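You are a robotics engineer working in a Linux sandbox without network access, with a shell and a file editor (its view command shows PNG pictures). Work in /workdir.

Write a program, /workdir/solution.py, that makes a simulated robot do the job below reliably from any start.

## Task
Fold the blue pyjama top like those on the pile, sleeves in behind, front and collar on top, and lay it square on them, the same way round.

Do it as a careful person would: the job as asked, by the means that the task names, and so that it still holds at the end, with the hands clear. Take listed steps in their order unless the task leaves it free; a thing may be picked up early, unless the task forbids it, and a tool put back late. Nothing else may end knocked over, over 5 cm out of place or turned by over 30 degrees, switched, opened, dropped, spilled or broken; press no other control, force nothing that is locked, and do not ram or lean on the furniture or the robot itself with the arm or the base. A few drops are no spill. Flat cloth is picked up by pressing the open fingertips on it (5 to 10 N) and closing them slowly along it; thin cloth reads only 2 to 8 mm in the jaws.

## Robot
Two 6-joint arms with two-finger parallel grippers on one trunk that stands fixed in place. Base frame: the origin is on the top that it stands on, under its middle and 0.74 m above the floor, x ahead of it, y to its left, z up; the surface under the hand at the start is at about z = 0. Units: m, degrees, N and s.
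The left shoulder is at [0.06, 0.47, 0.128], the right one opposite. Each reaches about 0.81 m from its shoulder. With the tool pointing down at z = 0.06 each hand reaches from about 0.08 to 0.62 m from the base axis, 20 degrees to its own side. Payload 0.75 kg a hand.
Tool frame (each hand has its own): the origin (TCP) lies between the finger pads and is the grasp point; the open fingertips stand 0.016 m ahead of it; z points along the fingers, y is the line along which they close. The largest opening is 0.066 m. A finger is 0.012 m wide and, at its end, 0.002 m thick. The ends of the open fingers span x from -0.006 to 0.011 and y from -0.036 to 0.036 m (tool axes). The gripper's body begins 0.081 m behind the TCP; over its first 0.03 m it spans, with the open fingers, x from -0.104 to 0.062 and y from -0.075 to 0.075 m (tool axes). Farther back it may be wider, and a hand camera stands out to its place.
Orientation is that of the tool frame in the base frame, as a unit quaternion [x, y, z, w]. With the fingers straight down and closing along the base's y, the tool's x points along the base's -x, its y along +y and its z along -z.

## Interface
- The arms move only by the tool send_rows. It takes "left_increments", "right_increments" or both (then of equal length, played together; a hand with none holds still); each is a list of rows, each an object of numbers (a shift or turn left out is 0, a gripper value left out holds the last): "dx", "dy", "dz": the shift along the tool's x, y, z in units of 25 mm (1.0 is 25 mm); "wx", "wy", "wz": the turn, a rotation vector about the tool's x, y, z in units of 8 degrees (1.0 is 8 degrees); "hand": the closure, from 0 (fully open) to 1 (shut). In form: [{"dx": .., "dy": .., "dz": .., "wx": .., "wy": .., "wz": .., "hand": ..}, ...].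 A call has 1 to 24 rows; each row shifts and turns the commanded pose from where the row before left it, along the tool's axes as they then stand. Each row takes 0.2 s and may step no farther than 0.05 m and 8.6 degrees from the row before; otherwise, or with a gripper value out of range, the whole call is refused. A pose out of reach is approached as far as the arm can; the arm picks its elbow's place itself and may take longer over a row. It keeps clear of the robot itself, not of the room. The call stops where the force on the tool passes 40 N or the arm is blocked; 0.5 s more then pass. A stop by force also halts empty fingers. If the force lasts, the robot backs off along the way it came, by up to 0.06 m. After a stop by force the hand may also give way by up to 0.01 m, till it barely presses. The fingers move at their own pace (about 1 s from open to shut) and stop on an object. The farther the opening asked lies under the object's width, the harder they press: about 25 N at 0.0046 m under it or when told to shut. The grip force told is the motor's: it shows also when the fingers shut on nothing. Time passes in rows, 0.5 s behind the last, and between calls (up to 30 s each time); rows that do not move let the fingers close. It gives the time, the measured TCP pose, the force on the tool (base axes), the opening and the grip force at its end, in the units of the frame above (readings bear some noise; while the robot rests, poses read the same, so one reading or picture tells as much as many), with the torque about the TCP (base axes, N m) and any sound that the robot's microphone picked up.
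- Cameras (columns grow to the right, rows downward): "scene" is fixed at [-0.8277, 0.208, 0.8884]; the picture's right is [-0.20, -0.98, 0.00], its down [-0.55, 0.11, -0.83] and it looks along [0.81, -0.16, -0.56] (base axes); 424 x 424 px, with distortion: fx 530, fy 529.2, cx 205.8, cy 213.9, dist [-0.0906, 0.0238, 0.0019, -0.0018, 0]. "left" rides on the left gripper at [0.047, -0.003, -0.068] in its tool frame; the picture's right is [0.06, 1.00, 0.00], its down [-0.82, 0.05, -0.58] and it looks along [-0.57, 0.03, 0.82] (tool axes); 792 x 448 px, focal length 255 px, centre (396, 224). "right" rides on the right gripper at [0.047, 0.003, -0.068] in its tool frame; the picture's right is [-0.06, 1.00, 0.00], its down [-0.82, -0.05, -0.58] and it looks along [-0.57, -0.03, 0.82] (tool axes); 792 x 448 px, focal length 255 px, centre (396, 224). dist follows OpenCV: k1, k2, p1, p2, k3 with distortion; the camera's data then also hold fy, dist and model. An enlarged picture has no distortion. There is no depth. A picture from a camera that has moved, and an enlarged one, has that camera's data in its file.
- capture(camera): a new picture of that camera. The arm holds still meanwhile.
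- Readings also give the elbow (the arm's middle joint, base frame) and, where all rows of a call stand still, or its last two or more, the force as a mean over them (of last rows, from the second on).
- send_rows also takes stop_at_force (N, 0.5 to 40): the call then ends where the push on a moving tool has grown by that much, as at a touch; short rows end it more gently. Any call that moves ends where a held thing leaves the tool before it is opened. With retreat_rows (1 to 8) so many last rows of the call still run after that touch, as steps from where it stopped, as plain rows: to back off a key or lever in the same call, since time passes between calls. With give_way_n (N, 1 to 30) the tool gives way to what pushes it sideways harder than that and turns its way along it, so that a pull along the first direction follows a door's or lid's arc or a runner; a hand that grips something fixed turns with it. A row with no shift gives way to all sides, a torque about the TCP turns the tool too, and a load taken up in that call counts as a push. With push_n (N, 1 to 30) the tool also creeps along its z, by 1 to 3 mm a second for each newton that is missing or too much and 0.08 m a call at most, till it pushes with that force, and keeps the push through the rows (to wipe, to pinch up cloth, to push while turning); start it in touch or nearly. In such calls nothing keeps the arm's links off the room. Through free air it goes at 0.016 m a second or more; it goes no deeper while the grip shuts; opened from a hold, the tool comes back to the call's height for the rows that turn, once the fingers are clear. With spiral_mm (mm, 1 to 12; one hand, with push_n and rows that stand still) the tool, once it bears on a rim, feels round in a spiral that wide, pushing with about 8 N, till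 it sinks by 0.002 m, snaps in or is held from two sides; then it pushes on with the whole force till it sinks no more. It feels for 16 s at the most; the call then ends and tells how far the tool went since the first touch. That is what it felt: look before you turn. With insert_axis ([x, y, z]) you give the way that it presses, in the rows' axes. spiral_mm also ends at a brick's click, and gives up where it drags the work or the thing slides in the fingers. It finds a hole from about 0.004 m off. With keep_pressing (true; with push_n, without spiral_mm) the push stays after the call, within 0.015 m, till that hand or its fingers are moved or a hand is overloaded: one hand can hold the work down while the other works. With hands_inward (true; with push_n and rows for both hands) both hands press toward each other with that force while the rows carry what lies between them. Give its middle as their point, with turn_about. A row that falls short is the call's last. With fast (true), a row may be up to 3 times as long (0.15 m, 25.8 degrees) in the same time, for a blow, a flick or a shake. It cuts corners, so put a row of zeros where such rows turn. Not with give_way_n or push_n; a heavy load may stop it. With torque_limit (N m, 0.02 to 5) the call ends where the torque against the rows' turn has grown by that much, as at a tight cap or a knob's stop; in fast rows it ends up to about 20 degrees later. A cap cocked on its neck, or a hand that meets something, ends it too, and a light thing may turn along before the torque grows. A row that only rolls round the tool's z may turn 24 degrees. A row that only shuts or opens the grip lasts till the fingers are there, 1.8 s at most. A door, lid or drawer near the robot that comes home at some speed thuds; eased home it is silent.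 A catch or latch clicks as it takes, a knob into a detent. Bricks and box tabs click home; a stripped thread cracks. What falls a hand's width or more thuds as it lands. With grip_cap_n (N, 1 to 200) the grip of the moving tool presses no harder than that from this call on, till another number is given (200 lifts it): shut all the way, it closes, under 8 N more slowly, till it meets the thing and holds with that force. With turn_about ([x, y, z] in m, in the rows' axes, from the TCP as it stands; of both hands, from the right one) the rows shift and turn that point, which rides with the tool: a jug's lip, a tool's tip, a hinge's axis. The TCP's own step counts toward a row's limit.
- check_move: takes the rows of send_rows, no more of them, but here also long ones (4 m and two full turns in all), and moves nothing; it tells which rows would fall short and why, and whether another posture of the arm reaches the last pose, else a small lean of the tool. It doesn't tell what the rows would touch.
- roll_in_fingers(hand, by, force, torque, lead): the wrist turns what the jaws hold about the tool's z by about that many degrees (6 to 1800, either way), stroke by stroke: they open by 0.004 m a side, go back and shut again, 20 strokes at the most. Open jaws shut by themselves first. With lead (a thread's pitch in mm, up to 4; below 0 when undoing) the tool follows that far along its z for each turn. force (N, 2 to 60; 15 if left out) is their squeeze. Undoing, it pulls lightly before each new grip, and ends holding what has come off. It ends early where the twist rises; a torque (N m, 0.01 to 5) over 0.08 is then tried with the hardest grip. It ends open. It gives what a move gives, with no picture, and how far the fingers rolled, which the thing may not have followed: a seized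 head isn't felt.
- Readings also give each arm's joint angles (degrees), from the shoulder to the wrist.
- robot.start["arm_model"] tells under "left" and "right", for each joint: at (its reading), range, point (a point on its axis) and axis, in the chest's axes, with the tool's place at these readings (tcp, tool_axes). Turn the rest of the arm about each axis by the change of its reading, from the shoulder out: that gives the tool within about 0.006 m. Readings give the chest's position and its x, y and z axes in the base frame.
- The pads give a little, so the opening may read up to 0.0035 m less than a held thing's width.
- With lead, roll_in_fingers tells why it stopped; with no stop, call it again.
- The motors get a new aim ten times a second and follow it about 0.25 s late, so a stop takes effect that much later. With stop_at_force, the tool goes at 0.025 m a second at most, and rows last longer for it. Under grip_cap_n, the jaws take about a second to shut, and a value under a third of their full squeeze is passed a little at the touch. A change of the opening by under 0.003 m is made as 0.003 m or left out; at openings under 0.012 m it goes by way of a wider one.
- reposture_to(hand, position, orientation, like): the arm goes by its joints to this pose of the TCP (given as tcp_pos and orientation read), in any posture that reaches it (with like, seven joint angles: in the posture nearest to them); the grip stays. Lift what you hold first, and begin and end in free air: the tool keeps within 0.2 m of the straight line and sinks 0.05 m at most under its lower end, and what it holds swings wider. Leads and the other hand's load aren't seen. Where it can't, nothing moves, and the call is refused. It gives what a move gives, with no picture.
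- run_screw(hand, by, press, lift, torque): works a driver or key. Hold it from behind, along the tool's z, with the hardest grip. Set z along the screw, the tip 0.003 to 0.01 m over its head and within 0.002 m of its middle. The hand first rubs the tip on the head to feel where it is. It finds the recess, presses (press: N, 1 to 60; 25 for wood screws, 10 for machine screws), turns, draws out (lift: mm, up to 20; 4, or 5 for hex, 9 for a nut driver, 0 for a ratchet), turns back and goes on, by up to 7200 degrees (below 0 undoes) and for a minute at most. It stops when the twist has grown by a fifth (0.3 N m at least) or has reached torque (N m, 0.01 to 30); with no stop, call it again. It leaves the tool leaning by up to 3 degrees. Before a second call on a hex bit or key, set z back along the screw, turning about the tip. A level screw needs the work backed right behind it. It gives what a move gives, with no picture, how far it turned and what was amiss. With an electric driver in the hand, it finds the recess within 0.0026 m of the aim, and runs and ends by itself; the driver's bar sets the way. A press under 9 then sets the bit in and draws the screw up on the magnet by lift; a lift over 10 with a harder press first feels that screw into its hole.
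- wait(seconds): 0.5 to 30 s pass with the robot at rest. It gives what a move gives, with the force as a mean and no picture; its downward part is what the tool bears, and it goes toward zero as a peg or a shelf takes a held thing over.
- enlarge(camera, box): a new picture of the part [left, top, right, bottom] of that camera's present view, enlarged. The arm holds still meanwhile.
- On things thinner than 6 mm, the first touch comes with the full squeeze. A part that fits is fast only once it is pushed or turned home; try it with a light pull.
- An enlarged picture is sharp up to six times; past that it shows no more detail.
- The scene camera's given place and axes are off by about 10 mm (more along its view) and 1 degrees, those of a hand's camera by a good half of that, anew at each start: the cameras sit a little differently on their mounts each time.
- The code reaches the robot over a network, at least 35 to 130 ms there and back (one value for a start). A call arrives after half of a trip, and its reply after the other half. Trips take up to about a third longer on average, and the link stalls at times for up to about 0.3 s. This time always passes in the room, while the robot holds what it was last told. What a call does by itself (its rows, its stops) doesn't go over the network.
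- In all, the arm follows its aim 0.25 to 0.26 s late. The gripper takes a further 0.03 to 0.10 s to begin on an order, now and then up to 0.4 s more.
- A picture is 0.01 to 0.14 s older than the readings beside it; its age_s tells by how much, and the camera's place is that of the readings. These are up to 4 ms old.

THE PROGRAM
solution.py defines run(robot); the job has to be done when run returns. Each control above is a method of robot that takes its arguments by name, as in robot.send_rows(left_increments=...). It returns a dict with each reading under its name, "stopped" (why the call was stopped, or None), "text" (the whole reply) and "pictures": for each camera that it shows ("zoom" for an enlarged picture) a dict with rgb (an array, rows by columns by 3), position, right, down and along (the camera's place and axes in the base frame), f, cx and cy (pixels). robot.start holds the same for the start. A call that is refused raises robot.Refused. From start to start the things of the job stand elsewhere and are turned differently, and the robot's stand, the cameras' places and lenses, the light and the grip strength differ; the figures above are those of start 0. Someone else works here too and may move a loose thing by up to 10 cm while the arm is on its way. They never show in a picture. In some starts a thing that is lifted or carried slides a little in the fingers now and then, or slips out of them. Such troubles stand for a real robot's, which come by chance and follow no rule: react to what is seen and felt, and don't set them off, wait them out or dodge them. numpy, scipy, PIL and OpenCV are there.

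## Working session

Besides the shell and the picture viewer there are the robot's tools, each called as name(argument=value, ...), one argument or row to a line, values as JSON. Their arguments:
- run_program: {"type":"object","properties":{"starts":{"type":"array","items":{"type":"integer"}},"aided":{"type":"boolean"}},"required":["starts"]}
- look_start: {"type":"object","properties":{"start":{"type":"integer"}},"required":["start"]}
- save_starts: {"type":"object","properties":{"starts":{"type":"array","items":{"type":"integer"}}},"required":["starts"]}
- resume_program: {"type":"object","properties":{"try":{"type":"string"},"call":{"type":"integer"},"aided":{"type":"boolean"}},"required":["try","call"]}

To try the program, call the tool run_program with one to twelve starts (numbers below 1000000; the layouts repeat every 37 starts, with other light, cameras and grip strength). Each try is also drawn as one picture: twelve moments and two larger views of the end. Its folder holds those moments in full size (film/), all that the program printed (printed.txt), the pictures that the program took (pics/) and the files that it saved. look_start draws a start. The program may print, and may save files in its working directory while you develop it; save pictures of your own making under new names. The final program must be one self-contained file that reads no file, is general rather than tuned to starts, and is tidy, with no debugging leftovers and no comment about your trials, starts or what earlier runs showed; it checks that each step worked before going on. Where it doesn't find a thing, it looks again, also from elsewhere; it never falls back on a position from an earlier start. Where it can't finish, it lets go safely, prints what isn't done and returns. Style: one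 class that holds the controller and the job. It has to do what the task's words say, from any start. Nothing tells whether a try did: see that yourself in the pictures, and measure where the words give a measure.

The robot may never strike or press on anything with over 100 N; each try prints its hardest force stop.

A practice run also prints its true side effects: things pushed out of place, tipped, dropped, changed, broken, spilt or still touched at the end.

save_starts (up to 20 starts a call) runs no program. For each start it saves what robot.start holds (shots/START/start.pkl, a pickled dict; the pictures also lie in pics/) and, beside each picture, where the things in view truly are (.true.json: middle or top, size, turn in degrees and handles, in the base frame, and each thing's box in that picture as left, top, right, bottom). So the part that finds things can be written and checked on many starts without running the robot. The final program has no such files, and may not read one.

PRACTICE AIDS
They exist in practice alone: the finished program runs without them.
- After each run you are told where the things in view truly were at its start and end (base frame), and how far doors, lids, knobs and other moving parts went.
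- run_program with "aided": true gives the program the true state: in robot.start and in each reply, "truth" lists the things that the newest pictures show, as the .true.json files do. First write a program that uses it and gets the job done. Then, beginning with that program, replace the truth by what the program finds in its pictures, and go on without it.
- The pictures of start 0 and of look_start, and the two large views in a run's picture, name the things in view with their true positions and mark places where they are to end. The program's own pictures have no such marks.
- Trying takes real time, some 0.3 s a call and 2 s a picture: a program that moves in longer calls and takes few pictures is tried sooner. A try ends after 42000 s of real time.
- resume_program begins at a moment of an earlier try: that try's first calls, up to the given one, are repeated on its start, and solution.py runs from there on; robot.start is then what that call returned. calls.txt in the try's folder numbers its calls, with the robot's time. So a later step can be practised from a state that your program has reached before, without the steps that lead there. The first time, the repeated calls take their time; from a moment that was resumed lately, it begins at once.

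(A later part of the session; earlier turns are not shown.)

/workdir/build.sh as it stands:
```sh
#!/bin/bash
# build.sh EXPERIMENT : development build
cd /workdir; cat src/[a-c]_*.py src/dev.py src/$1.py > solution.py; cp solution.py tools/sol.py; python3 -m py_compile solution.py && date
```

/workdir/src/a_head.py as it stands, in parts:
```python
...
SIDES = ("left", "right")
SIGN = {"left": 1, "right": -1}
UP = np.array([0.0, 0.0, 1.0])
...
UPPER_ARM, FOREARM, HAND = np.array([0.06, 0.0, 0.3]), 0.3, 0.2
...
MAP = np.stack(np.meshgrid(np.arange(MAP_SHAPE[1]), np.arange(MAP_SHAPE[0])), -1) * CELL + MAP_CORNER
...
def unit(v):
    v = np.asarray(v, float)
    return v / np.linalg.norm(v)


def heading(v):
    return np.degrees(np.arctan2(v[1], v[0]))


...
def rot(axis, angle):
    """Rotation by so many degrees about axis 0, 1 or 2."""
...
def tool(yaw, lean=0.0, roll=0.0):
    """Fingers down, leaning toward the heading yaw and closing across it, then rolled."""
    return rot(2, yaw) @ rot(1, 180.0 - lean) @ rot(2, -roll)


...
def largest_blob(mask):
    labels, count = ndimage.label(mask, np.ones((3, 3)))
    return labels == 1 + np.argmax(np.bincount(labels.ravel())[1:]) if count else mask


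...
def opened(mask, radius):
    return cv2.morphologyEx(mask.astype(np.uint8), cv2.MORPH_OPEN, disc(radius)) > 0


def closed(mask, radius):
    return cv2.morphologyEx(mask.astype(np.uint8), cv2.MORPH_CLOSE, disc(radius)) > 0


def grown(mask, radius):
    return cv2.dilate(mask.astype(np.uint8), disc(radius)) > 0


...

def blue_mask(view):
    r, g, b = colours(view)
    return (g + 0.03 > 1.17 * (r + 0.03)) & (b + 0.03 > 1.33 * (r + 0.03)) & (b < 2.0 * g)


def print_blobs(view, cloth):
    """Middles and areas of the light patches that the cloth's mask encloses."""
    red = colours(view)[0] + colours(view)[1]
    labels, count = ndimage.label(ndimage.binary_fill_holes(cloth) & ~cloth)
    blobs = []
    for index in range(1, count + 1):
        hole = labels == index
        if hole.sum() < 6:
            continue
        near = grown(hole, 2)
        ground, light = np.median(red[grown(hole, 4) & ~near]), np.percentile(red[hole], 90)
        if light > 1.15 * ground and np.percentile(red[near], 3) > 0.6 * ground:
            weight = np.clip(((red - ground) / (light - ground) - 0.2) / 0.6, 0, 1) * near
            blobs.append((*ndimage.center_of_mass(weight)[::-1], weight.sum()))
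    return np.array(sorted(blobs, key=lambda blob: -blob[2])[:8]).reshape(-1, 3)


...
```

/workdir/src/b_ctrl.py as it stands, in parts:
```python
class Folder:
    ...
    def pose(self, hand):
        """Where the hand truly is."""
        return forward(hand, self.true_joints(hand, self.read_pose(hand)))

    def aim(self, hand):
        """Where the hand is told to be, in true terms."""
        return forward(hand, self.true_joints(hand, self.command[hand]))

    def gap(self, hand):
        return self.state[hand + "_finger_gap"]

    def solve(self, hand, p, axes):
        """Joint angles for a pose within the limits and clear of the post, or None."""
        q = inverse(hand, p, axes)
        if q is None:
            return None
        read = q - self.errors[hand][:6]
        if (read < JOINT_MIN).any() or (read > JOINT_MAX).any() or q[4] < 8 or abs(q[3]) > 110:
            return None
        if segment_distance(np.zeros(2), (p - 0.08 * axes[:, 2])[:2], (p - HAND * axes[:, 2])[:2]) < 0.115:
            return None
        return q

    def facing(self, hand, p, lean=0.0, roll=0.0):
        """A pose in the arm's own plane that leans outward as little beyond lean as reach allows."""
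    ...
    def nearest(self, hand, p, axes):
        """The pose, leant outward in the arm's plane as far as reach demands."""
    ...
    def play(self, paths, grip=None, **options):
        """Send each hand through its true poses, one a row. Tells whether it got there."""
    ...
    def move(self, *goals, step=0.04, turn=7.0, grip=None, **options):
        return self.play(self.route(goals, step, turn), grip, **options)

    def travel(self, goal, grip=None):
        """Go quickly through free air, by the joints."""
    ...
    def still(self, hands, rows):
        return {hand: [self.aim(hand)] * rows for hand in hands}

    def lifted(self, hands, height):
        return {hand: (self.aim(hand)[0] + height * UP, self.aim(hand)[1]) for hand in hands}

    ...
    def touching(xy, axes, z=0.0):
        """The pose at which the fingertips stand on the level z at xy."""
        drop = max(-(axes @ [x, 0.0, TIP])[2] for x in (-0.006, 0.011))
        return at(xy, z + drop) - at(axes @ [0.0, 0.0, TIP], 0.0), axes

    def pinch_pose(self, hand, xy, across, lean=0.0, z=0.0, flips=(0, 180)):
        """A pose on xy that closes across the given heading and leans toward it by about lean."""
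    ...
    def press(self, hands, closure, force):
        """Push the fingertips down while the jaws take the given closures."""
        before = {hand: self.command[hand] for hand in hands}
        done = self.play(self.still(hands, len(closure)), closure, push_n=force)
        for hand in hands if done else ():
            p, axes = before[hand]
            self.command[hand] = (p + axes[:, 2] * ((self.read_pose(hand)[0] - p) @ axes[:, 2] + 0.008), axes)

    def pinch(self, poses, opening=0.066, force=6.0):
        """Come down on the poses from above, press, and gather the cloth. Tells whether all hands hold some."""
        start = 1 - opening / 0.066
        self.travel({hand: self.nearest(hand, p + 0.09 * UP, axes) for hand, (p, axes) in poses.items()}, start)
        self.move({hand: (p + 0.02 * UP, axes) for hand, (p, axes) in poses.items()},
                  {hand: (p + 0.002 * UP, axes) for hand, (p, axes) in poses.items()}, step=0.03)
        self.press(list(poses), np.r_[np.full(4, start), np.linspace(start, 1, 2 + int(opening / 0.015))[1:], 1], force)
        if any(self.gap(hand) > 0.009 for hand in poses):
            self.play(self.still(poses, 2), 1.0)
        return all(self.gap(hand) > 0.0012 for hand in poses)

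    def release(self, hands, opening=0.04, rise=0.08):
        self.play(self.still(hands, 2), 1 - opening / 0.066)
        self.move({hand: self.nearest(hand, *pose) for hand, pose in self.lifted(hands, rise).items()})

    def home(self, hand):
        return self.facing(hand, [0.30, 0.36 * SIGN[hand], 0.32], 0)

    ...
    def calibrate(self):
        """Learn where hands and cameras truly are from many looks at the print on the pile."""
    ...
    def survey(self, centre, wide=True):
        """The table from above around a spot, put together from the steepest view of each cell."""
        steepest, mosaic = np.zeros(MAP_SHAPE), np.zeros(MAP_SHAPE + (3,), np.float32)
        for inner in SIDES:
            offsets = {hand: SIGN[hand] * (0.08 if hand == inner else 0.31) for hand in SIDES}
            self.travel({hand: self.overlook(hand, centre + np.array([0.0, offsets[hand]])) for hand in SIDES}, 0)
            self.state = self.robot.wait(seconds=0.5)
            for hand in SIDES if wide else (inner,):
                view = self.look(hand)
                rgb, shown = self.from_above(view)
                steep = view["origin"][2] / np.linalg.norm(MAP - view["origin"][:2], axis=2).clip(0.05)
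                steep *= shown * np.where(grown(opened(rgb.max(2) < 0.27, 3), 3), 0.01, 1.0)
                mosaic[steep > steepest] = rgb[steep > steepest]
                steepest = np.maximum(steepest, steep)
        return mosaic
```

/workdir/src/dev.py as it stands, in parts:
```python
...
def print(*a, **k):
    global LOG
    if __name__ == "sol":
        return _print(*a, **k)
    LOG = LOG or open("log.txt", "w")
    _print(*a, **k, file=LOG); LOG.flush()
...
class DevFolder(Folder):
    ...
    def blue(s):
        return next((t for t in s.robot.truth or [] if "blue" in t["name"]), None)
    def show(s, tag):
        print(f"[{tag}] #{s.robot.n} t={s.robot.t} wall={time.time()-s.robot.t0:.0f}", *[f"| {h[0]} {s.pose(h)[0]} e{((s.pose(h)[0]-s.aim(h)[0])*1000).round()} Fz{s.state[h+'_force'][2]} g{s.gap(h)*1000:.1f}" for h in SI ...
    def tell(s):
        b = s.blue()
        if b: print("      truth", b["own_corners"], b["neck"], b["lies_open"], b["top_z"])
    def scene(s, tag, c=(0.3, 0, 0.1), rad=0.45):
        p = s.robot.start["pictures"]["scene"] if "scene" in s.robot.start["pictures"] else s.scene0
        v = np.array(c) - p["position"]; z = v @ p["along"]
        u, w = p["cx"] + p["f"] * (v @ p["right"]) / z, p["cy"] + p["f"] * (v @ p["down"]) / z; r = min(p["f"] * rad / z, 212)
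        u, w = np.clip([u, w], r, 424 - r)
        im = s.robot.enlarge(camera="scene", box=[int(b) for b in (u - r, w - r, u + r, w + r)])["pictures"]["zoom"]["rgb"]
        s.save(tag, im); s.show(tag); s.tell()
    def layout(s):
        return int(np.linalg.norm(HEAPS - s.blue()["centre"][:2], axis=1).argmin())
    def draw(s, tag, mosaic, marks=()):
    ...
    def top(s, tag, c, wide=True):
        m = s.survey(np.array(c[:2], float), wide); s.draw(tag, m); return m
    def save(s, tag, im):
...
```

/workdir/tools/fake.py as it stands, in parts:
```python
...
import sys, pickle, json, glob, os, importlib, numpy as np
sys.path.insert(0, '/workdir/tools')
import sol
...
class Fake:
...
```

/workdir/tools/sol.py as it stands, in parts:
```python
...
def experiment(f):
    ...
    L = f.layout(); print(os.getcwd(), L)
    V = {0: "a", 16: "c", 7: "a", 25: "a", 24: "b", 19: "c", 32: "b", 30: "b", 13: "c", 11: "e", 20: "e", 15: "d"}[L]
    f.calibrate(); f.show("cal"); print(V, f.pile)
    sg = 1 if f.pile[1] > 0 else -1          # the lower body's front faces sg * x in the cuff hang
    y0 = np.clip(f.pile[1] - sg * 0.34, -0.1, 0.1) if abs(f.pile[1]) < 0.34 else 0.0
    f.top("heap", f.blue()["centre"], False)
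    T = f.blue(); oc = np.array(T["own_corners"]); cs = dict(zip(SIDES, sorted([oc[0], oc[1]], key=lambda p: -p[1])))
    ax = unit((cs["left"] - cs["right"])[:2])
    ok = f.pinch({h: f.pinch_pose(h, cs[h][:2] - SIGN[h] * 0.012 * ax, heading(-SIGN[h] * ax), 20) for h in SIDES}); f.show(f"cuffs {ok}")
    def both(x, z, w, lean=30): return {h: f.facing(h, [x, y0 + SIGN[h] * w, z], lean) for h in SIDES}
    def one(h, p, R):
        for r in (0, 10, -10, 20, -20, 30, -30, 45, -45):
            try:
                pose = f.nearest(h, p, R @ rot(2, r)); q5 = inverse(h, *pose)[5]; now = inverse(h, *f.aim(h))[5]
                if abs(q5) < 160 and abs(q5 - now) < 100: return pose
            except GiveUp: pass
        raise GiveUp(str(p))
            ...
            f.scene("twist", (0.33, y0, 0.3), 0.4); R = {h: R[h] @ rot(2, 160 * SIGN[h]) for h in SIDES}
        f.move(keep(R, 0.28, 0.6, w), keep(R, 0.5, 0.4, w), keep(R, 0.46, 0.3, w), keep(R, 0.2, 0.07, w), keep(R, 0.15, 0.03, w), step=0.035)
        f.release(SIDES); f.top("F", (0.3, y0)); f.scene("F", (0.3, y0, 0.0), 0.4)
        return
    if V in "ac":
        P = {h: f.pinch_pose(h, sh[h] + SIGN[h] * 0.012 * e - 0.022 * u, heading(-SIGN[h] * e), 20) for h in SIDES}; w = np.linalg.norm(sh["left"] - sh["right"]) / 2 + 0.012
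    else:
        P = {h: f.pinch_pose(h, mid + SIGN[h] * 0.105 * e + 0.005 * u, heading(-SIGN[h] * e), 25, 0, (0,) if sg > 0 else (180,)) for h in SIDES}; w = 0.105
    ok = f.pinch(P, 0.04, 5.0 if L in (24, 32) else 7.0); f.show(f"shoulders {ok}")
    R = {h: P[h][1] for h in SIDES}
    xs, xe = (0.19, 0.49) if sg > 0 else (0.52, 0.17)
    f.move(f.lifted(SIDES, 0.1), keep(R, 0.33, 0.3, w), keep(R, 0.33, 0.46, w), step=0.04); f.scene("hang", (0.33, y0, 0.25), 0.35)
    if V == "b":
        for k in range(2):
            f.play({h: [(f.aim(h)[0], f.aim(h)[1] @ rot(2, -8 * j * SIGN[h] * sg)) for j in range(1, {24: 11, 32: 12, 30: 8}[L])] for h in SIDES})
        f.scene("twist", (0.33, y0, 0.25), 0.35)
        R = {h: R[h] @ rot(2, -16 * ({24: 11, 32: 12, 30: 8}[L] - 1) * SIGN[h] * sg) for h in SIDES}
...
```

View /workdir/v/m.png

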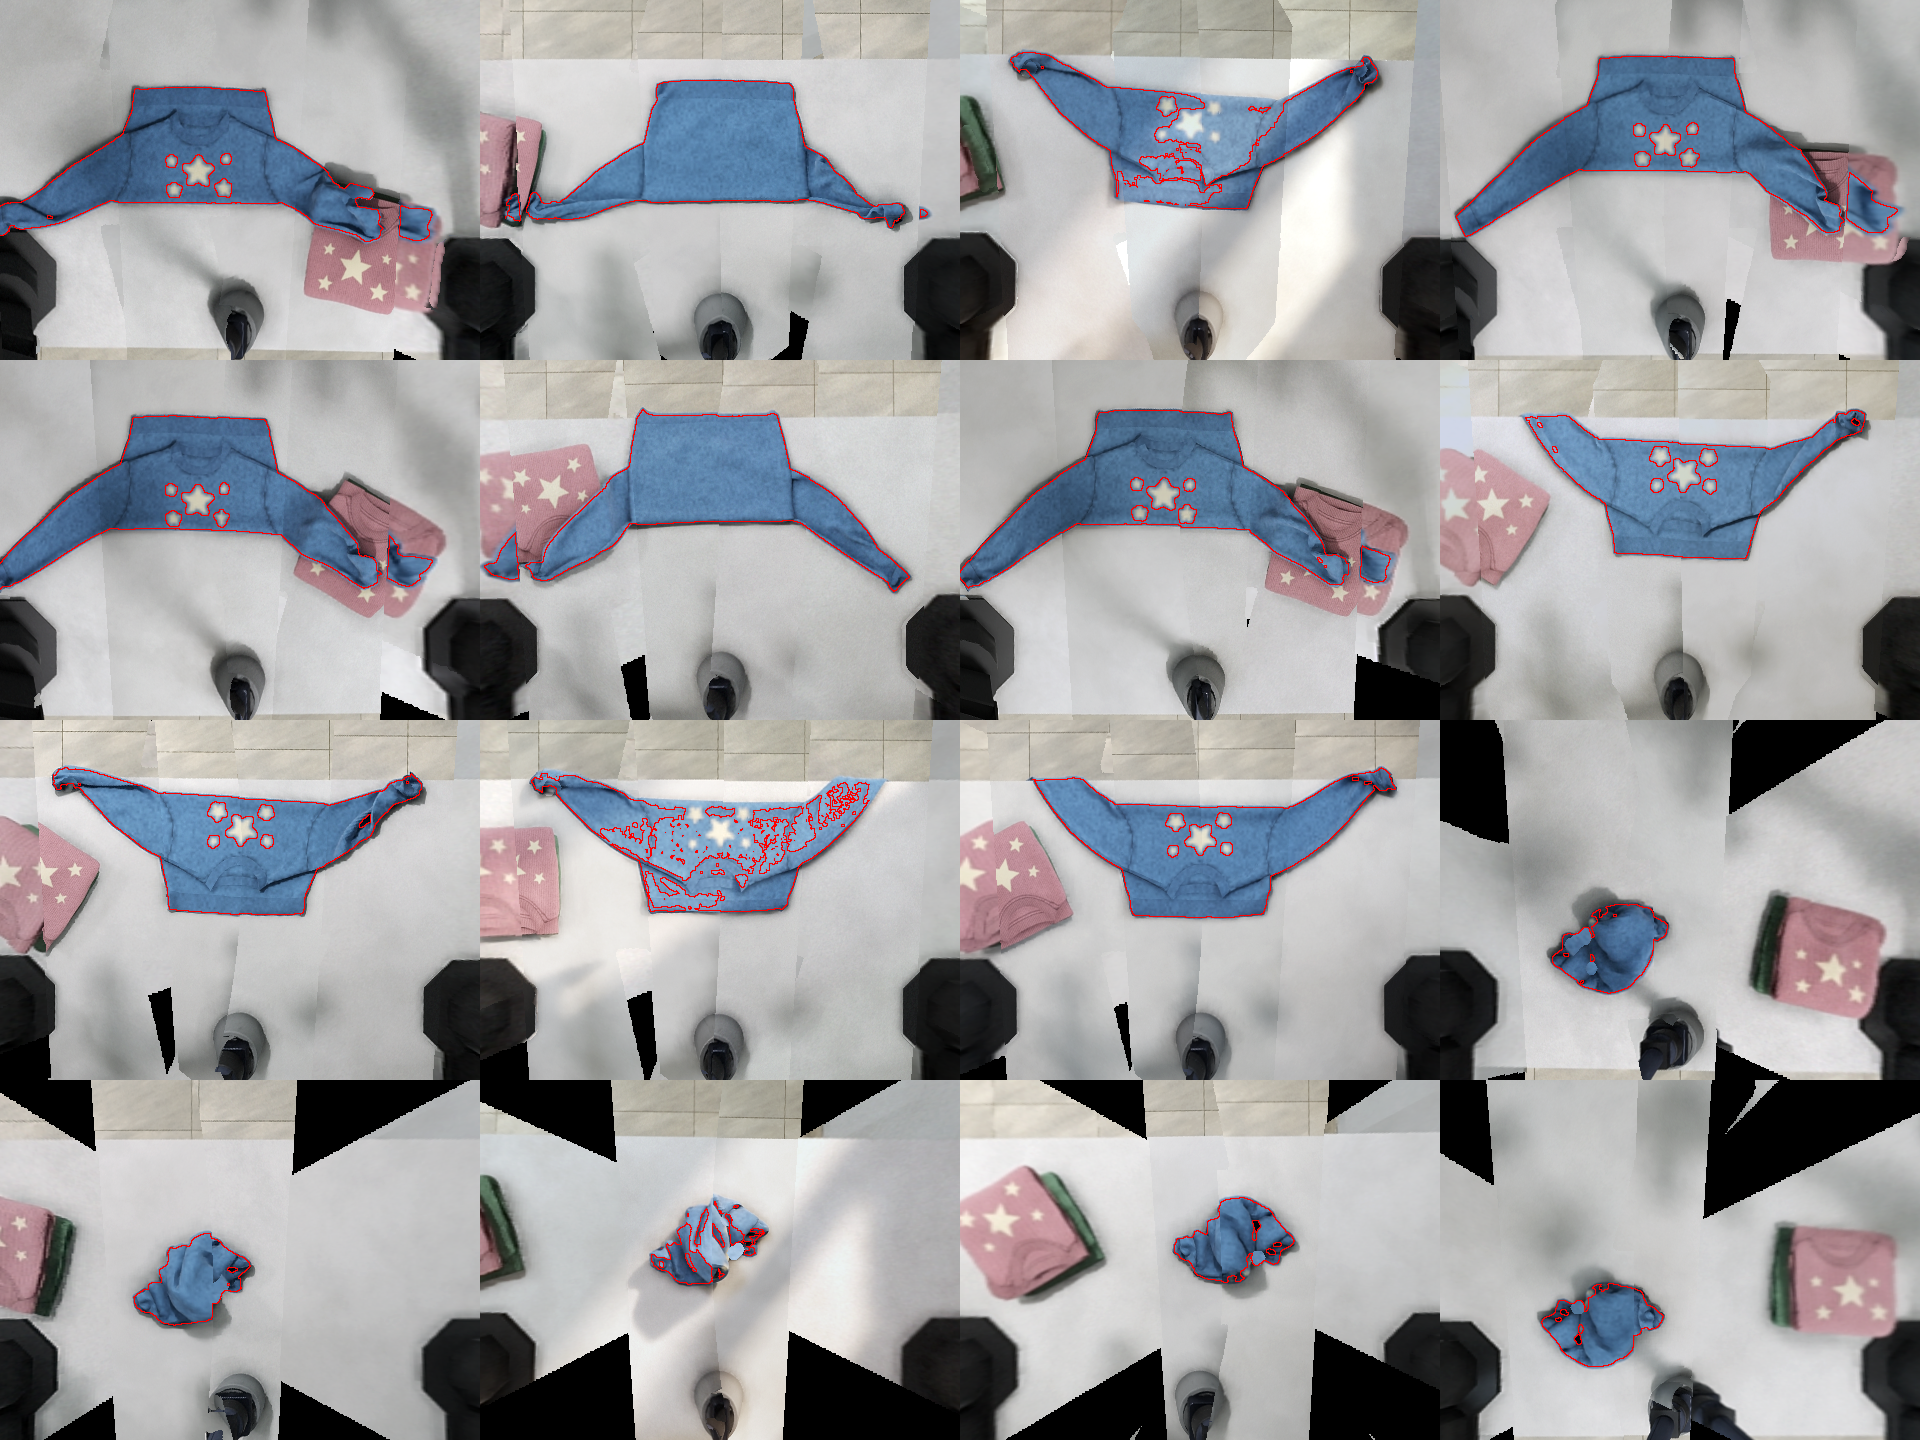

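```bash
cd /workdir && grep -A1 -E '^\[(hang)' runs/009_start11/log.txt | cut -c1-200; python3 - <<'E'
a=open('src/a_head.py').read()
old=a[a.index("def blue_mask"):a.index("def print_blobs")]
a=a.replace(old,'''def blue_mask(rgb):
    """The blue cloth in a picture whose colours are scaled so that the table is white."""
    r, g, b = np.moveaxis(cv2.GaussianBlur(rgb, (0, 0), 0.7), -1, 0)
    return (b - r > 0.055 + 0.14 * b) & (g - r > 0.33 * (b - r)) & (b > g)


def garment(mosaic):
    """The cells of the map that the blue top covers."""
    return ndimage.binary_fill_holes(largest_blob(closed(opened(blue_mask(mosaic), 1), 2)))


''')
open('src/a_head.py','w').write(a)
s=open('src/b_ctrl.py').read()
s=s.replace("grown(opened(rgb.max(2) < 0.27, 3), 3)","grown(opened((rgb.max(2) < 0.3) & ~blue_mask(rgb), 4), 3)")
s=s.replace("np.r_[np.full(4, start), np.linspace(start, 1, 2 + int(opening / 0.015))[1:], 1]","np.r_[np.full(4, start), np.linspace(start, 1, 2 + int(opening / 0.025))[1:]]")
s=s.replace("        if any(self.gap(hand) > 0.009 for hand in poses):","        if any(self.gap(hand) > 0.012 for hand in poses):")
s=s.replace("(p - HAND * axes[:, 2])[:2]) < 0.115","(p - HAND * axes[:, 2])[:2]) < 0.105")
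open('src/b_ctrl.py','w').write(s)
d=open('src/dev.py').read()
d=d.replace('''    def layout(s):''','''    def number(s):
        import os
        return int(os.getcwd().split("start")[-1]) if "start" in os.getcwd() else s.fake_number
    def layout(s):''')
d=d.replace('''m = s.survey(np.array(c[:2], float), wide); s.draw(tag, m); return m''','''m = s.survey(np.array(c[:2], float), wide); s.draw(tag, m); s.keep(); return m
    def keep(s):
        pickle.dump(dict(errors=s.errors, pile=s.pile, seat=s.seat, white=s.white, brightest={h: (s.brightest[h] * 100).clip(0, 255).astype("u1") for h in SIDES}), open("cal.pkl", "wb"))''')
open('src/dev.py','w').write(d)
E
cat > src/e7.py <<'E'
PLAN = {13: "g1 scoop", 21: "g1 pinch", 3: "g1 pinch", 11: "g2 scoop", 16: "g2 pinch", 32: "g3 pinch", 6: "g3 scoop", 25: "g4 scoop", 23: "g4 pinch", 7: "r5a pinch", 30: "r5b pinch", 50: "g2 end"}
def experiment(f):
    V, C = PLAN[f.number()].split()
    f.calibrate(); f.show("cal"); print(V, C, f.pile)
    sg = 1 if f.pile[1] > 0 else -1
    y0 = np.clip(f.pile[1] - sg * 0.35, -0.1, 0.1) if abs(f.pile[1]) < 0.35 else 0.0
    f.top("heap", f.blue()["centre"], False)
    T = f.blue(); oc = np.array(T["own_corners"]); cs = dict(zip(SIDES, sorted([oc[0], oc[1]], key=lambda p: -p[1])))
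    ax = unit((cs["left"] - cs["right"])[:2])
    ok = f.pinch({h: f.pinch_pose(h, cs[h][:2] - SIGN[h] * 0.012 * ax, heading(-SIGN[h] * ax), 20) for h in SIDES}); f.show(f"cuffs {ok}")
    def both(x, z, w, lean=30): return {h: f.facing(h, [x, y0 + SIGN[h] * w, z], lean) for h in SIDES}
    def keep(R, x, z, w): return {h: f.nearest(h, [x, y0 + SIGN[h] * w, z], R[h]) for h in SIDES}
    def inward(h): return -90 * SIGN[h]
    def cells(m): return MAP[garment(m)]
    def twist(R, angle):
        n = int(abs(angle) / 22) + 1
        f.play({h: [(f.aim(h)[0], f.aim(h)[1] @ rot(2, angle * SIGN[h] * j / n)) for j in range(1, n + 1)] for h in SIDES}, fast=True)
        return {h: R[h] @ rot(2, angle * SIGN[h]) for h in SIDES}
    def grab(tag, spots, lean=25, opening=0.04, flips=(0,), force=6.0, across=inward):
        P = {h: f.pinch_pose(h, spots[h], across(h), lean, 0.0, flips) for h in SIDES}
        ok = f.pinch(P, opening, force); f.show(f"{tag} {ok}"); return {h: P[h][1] for h in SIDES}
    def repinch(tag, spots, R):
        P = {h: f.touching(spots[h], R[h]) for h in SIDES}
        f.play(f.still(SIDES, 1), 0.2); f.move({h: (p + 0.03 * UP, A) for h, (p, A) in P.items()}); f.move({h: (p + 0.004 * UP, A) for h, (p, A) in P.items()})
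        f.press(SIDES, [0.2] * 4 + [0.5, 0.75, 1], 7.0); f.show(tag)
    W = 0.385
    f.move(f.lifted(SIDES, 0.06), both(0.3, 0.25, 0.16), both(0.33, 0.46, 0.3, 50), both(0.25, 0.42, W, 40), step=0.045)
    f.move(both(0.26, 0.30, W), both(0.37, 0.17, W), both(0.50, 0.09, W - 0.01), step=0.04)
    if V.startswith("r5"):
        xh = 0.205; R = {h: tool(inward(h), 35) for h in SIDES}; wc = 0.125 if V == "r5a" else 0.09
        f.move(both(0.45, 0.09, 0.33), keep(R, 0.33, 0.1, 0.27), keep(R, xh + 0.03, 0.07, 0.17), keep(R, xh + 0.03, 0.035, wc)); f.release(SIDES, 0.066)
        P = cells(f.top("L", (0.33, y0), False)); xh = P[np.abs(P[:, 1] - y0) < 0.05][:, 0].min()
        if V == "r5a":
            R = grab("both", {h: np.array([xh + 0.022, y0 + SIGN[h] * 0.125]) for h in SIDES}, 40, 0.055)
            f.move(keep(R, xh + 0.022, 0.055, 0.11), keep(R, xh + 0.022, 0.055, 0.07), keep(R, xh + 0.022, 0.03, 0.055), step=0.025)
            repinch("all", {h: np.array([xh + 0.022, y0 + SIGN[h] * 0.075]) for h in SIDES}, R); w = 0.078
        else:
            R = grab("both", {h: np.array([xh + 0.022, y0 + SIGN[h] * 0.095]) for h in SIDES}, 25, 0.055, (180,)); w = 0.097
        f.move(f.lifted(SIDES, 0.1), keep(R, 0.33, 0.35, w), keep(R, 0.42, 0.48, w)); 
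        if V == "r5b": R = twist(R, 150)
        f.scene("hang", (0.4, y0, 0.25), 0.35)
        f.move(keep(R, 0.48, 0.44, w), keep(R, 0.46, 0.37, w), keep(R, 0.2, 0.1, w), keep(R, 0.13, 0.03, w), step=0.035); f.release(SIDES)
        f.top("F", (0.3, y0), False); f.scene("F", (0.3, y0, 0.0), 0.3)
        return
    f.move(both(0.43, 0.09, W - 0.05)); f.release(SIDES, 0.066)
    P = cells(f.top("L", (0.33, y0), False)); P = P[np.abs(P[:, 1] - y0) < 0.2]
    H = {h: P[np.argmax(-P[:, 0] + SIGN[h] * P[:, 1])] for h in SIDES}; e = unit(H["left"] - H["right"]); u = np.array([e[1], -e[0]]); half = np.linalg.norm(H["left"] - H["right"]) / 2
    w = 0.10 if V == "g3" else half - 0.017; mid = (H["left"] + H["right"]) / 2
    R = grab("hem", {h: mid + SIGN[h] * w * e + 0.012 * u for h in SIDES}, 40 if V == "g4" else 22, 0.04, (180,) if V == "g3" and sg > 0 else (0,))
    d = sg; xn = 0.15 if d > 0 else 0.53
    f.move(f.lifted(SIDES, 0.1), keep(R, 0.33, 0.35, w), keep(R, xn + 0.25 * d, 0.62, w), step=0.045)
    if V == "g3": R = twist(R, 150 * sg)
    if V == "g4":
        R = twist(R, 0.01); w = 0.06; f.move(keep(R, xn + 0.25 * d - 0.04 * d, 0.62, w), keep(R, xn + 0.25 * d, 0.62, w))
    f.scene("hang", (0.35, y0, 0.33), 0.4)
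    f.move(keep(R, xn + 0.03 * d, 0.40, w), keep(R, xn + 0.07 * d, 0.30, w), keep(R, xn + 0.33 * d, 0.07, w), keep(R, xn + 0.38 * d, 0.03, w), step=0.04); f.release(SIDES)
    P = cells(f.top("G", (0.33, y0), False)); y1 = f.blue()["neck"][1]
    w = dict(g1=0.125, g2=0.10).get(V, 0.08)
    top = {h: (d * P[np.abs(P[:, 1] - y1 - SIGN[h] * w) < 0.006][:, 0]).min() * d for h in SIDES}
    R = grab("shoulders", {h: np.array([top[h] + 0.014 * d, y1 + SIGN[h] * w]) for h in SIDES}, 35 if w < 0.09 else 25, 0.05, (180,) if sg < 0 and V in ("g1", "g2") else (0,)); R0 = R
    xs, xe = (0.13, 0.49) if sg > 0 else (0.53, 0.16)
    f.move(f.lifted(SIDES, 0.1), keep(R, 0.3, 0.3, w), keep(R, xs + 0.04 * sg, 0.46, w), step=0.045)
    if V in ("g1", "g2"): R = twist(R, -sg * (110 if V == "g1" else 175))
    f.scene("hang2", (xs + 0.04 * sg, y0, 0.25), 0.35)
    f.move(keep(R, xs, 0.39, w), keep(R, xs + 0.04 * sg, 0.31, w), keep(R, xe - 0.05 * sg, 0.06, w), step=0.035)
    if V == "g1": R = twist(R, 110 * sg)
    f.move(keep(R, xe, 0.028, w)); f.release(SIDES)
    P = cells(f.top("F", (0.33, y0), False)); f.scene("F", (0.33, y0, 0.0), 0.3)
    def ends(P):
        c = sg * P[np.abs(P[:, 1] - y0) < 0.07][:, 0]; return sg * c.min(), sg * c.max()
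    def tuck(tag, P, x):
        band = P[np.abs(P[:, 0] - x) < 0.015][:, 1] - y0; wide = {h: (SIGN[h] * band).max() for h in SIDES}; print(tag, x, wide)
        hands = [h for h in SIDES if wide[h] > 0.112]
        if not hands: return False
        poses = {h: f.pinch_pose(h, np.array([x, y0 + SIGN[h] * (wide[h] - 0.014)]), inward(h), 42, 0.0, (0,)) for h in hands}
        ok = f.pinch(poses, 0.04); f.show(f"{tag} {ok}")
        def at_(t, z): return {h: f.nearest(h, [x, y0 + SIGN[h] * (wide[h] - 0.014 + t * (max(0.2 - wide[h] - 0.005, 0.04) - wide[h] + 0.014)), z], poses[h][1]) for h in hands}
        hgt = 0.022 + 0.7 * (max(wide.values()) - 0.1)
        f.move(at_(0.15, 0.8 * hgt), at_(0.5, hgt), at_(0.85, 0.85 * hgt), at_(1, 0.03), step=0.02); f.release(hands, 0.03); return True
    xh, xc = ends(P)
    if tuck("tuck shoulders", P, xc - sg * 0.085): P = cells(f.top("T1", (0.33, y0), False))
    if tuck("tuck hem", P, xh + sg * 0.02): P = cells(f.top("T2", (0.33, y0), False))
    if tuck("tuck middle", P, xh + sg * 0.19): P = cells(f.top("T3", (0.33, y0), False))
    xh, xc = ends(P); w = 0.078
    R = grab("hem2", {h: np.array([xh + 0.014 * sg, y0 + SIGN[h] * w]) for h in SIDES}, 35, 0.05, force=8)
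    L = abs(xc - xh)
    f.move(keep(R, xh + 0.04 * sg, 0.1, w), keep(R, xh + 0.35 * L * sg, 0.17, w), keep(R, xh + 0.65 * L * sg, 0.17, w), keep(R, xc - 0.06 * sg, 0.09, w), keep(R, xc - 0.02 * sg, 0.045, w), step=0.03); f.release(SIDES)
    P = cells(f.top("U", (xc - 0.1 * sg, y0), False)); f.scene("U", (xc - 0.1 * sg, y0, 0.0), 0.2)
    xf, xc = ends(P); x = xc - sg * 0.05
    band = P[np.abs(P[:, 0] - x) < 0.015][:, 1] - y0; wide = {h: (SIGN[h] * band).max() for h in SIDES}
    if C == "scoop":
        R = {h: tool(inward(h), 55, 90 * SIGN[h]) for h in SIDES}
        low = {h: R[h] @ [0, -0.035 * np.sign(R[h][2, 1]), 0.018] for h in SIDES}
        def tip(off, z): return {h: (np.array([x, y0 + SIGN[h] * (wide[h] + off), z]) - low[h], R[h]) for h in SIDES}
        f.travel(tip(0.03, 0.1), 0); f.move(tip(0.02, 0.012)); f.show("above")
        f.move(tip(0.02, -0.015), stop_at_force=4); f.show("touch")
        for h in SIDES:
            if f.state[h + "_force"][2] < 6: f.move({h: tip(0.02, -0.015)[h]}, stop_at_force=4); f.show("touch " + h)
        z = {h: f.pose(h)[0][2] + low[h][2] - 0.003 for h in SIDES}; print(z)
        f.move({h: tip(-0.035, z[h])[h] for h in SIDES}, step=0.012); f.scene("under", (x, y0, 0.0), 0.2)
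        f.play(f.still(SIDES, 2), 1.0); f.show("scooped"); w = float(np.mean([abs(f.aim(h)[0][1] - y0) for h in SIDES]))
    elif C == "end":
        w = 0.075; R = grab("packet", {h: np.array([xc - sg * 0.035, y0 + SIGN[h] * w]) for h in SIDES}, 35, 0.066, force=9); x = xc - sg * 0.035
    else:
        w = float(np.mean(list(wide.values()))) - 0.012
        R = {h: tool(inward(h), 10, 90 * SIGN[h]) for h in SIDES}
        ok = f.pinch({h: f.touching(np.array([x, y0 + SIGN[h] * (wide[h] - 0.012)]), tool(inward(h), 0, 90 * SIGN[h])) for h in SIDES}, 0.066, 9); f.show(f"packet {ok}")
    f.move(f.lifted(SIDES, 0.05), keep(R, x - 0.05 * sg, 0.17, w), keep(R, x - 0.06 * sg, 0.27, w), step=0.03); f.scene("sling", (x, y0, 0.15), 0.25)
    f.move(keep(R, x - 0.03 * sg, 0.2, w), keep(R, x - 0.2 * sg, 0.05, w), keep(R, x - 0.23 * sg, 0.035, w), step=0.025)
    f.play(f.still(SIDES, 2), 0.1); f.move({h: (f.aim(h)[0] + [0, SIGN[h] * 0.05, 0.01], R[h]) for h in SIDES}) if C == "scoop" else None
    f.release(SIDES, 0.06); f.top("end", (x - 0.15 * sg, y0), False); f.scene("end", (x - 0.15 * sg, y0, 0.0), 0.2)
E
./build.sh e7
cat > tools/t7.py <<'E'
import sys,os; sys.path.insert(0,'/workdir/tools')
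from fake import *
os.makedirs('/tmp/w',exist_ok=True); os.chdir('/tmp/w')
for k in sol.PLAN:
    r=Fake(k%37); f=sol.DevFolder(r); sol.print=lambda *a,**k:None; f.fake_number=k
    P=[t for t in r.start['truth'] if 'pink' in t['name']][0]
    def cal(): f.pile=np.r_[P['centre'][:2],P['yaw']]; f.travel({h:f.home(h) for h in sol.SIDES})
    f.calibrate=cal
    B=f.blue(); sg=1 if P['centre'][1]>0 else -1
    def top2(tag,c,wide=True):
        f.travel({h:f.home(h) for h in sol.SIDES}); y=c[1]; B['neck']=[0,y,0]
        a,b,w={'L':(.21,.45,.14),'G':(.13,.54,.15) if sg>0 else (.14,.55,.15),'U':(.3,.51,.1) if sg>0 else (.13,.34,.1)}.get(tag,(.11,.52,.15) if sg>0 else (.13,.54,.15))
        m=np.ones(sol.MAP_SHAPE+(3,),'f4'); m[(sol.MAP[...,0]>a)&(sol.MAP[...,0]<b)&(abs(sol.MAP[...,1]-y)<w)]=(.4,.6,.8); return m
    f.top=top2
    try: sol.experiment(f); print(k,'ok',round(r.st['t']),sorted(r.warn)[:2])
    except Exception as e:
        import traceback; print(k,sol.PLAN[k],repr(e),traceback.extract_tb(e.__traceback__)[1].line[:150])
E
python3 tools/t7.py
```

```text
[hang] #99 t=112.0 wall=937 | l [0.333 0.12  0.617] e[ 3. -0. -3.] Fz-9.4 g2.7 | r [ 0.335 -0.133  0.619] e[ 5. -3. -1.] Fz3.5 g3.5
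      truth [[0.303, -0.177, 0.147], [0.325, 0.057, 0.137], [0.368, 0.135, 0.274], [0.349, -0.153, 0.289]] [0.331, -0.013, 0.222] 0.13 0.633
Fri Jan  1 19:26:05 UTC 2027
13 g1 scoop GiveUp('the left hand cannot reach [0.23 0.06 0.04]') f.move(keep(R, x - 0.03 * sg, 0.2, w), keep(R, x - 0.2 * sg, 0.05, w), keep(R, x - 0.23 * sg, 0.035, w), step=0.025)
21 ok 127 []
3 ok 129 []
11 g2 scoop GiveUp('the left hand cannot reach [0.23 0.06 0.04]') f.move(keep(R, x - 0.03 * sg, 0.2, w), keep(R, x - 0.2 * sg, 0.05, w), keep(R, x - 0.23 * sg, 0.035, w), step=0.025)
16 g2 pinch GiveUp('the right hand cannot reach [ 0.53 -0.05  0.12]') f.move(f.lifted(SIDES, 0.1), keep(R, 0.3, 0.3, w), keep(R, xs + 0.04 * sg, 0.46, w), step=0.045)
32 ok 129 []
6 ok 132 ['right limit t=47 [0.53 0.   0.13] None']
25 g4 scoop GiveUp('the left hand cannot reach [0.23 0.06 0.04]') f.move(keep(R, x - 0.03 * sg, 0.2, w), keep(R, x - 0.2 * sg, 0.05, w), keep(R, x - 0.23 * sg, 0.035, w), step=0.025)
23 ok 128 []
7 ok 50 []
30 ok 44 []
50 ok 125 []
```

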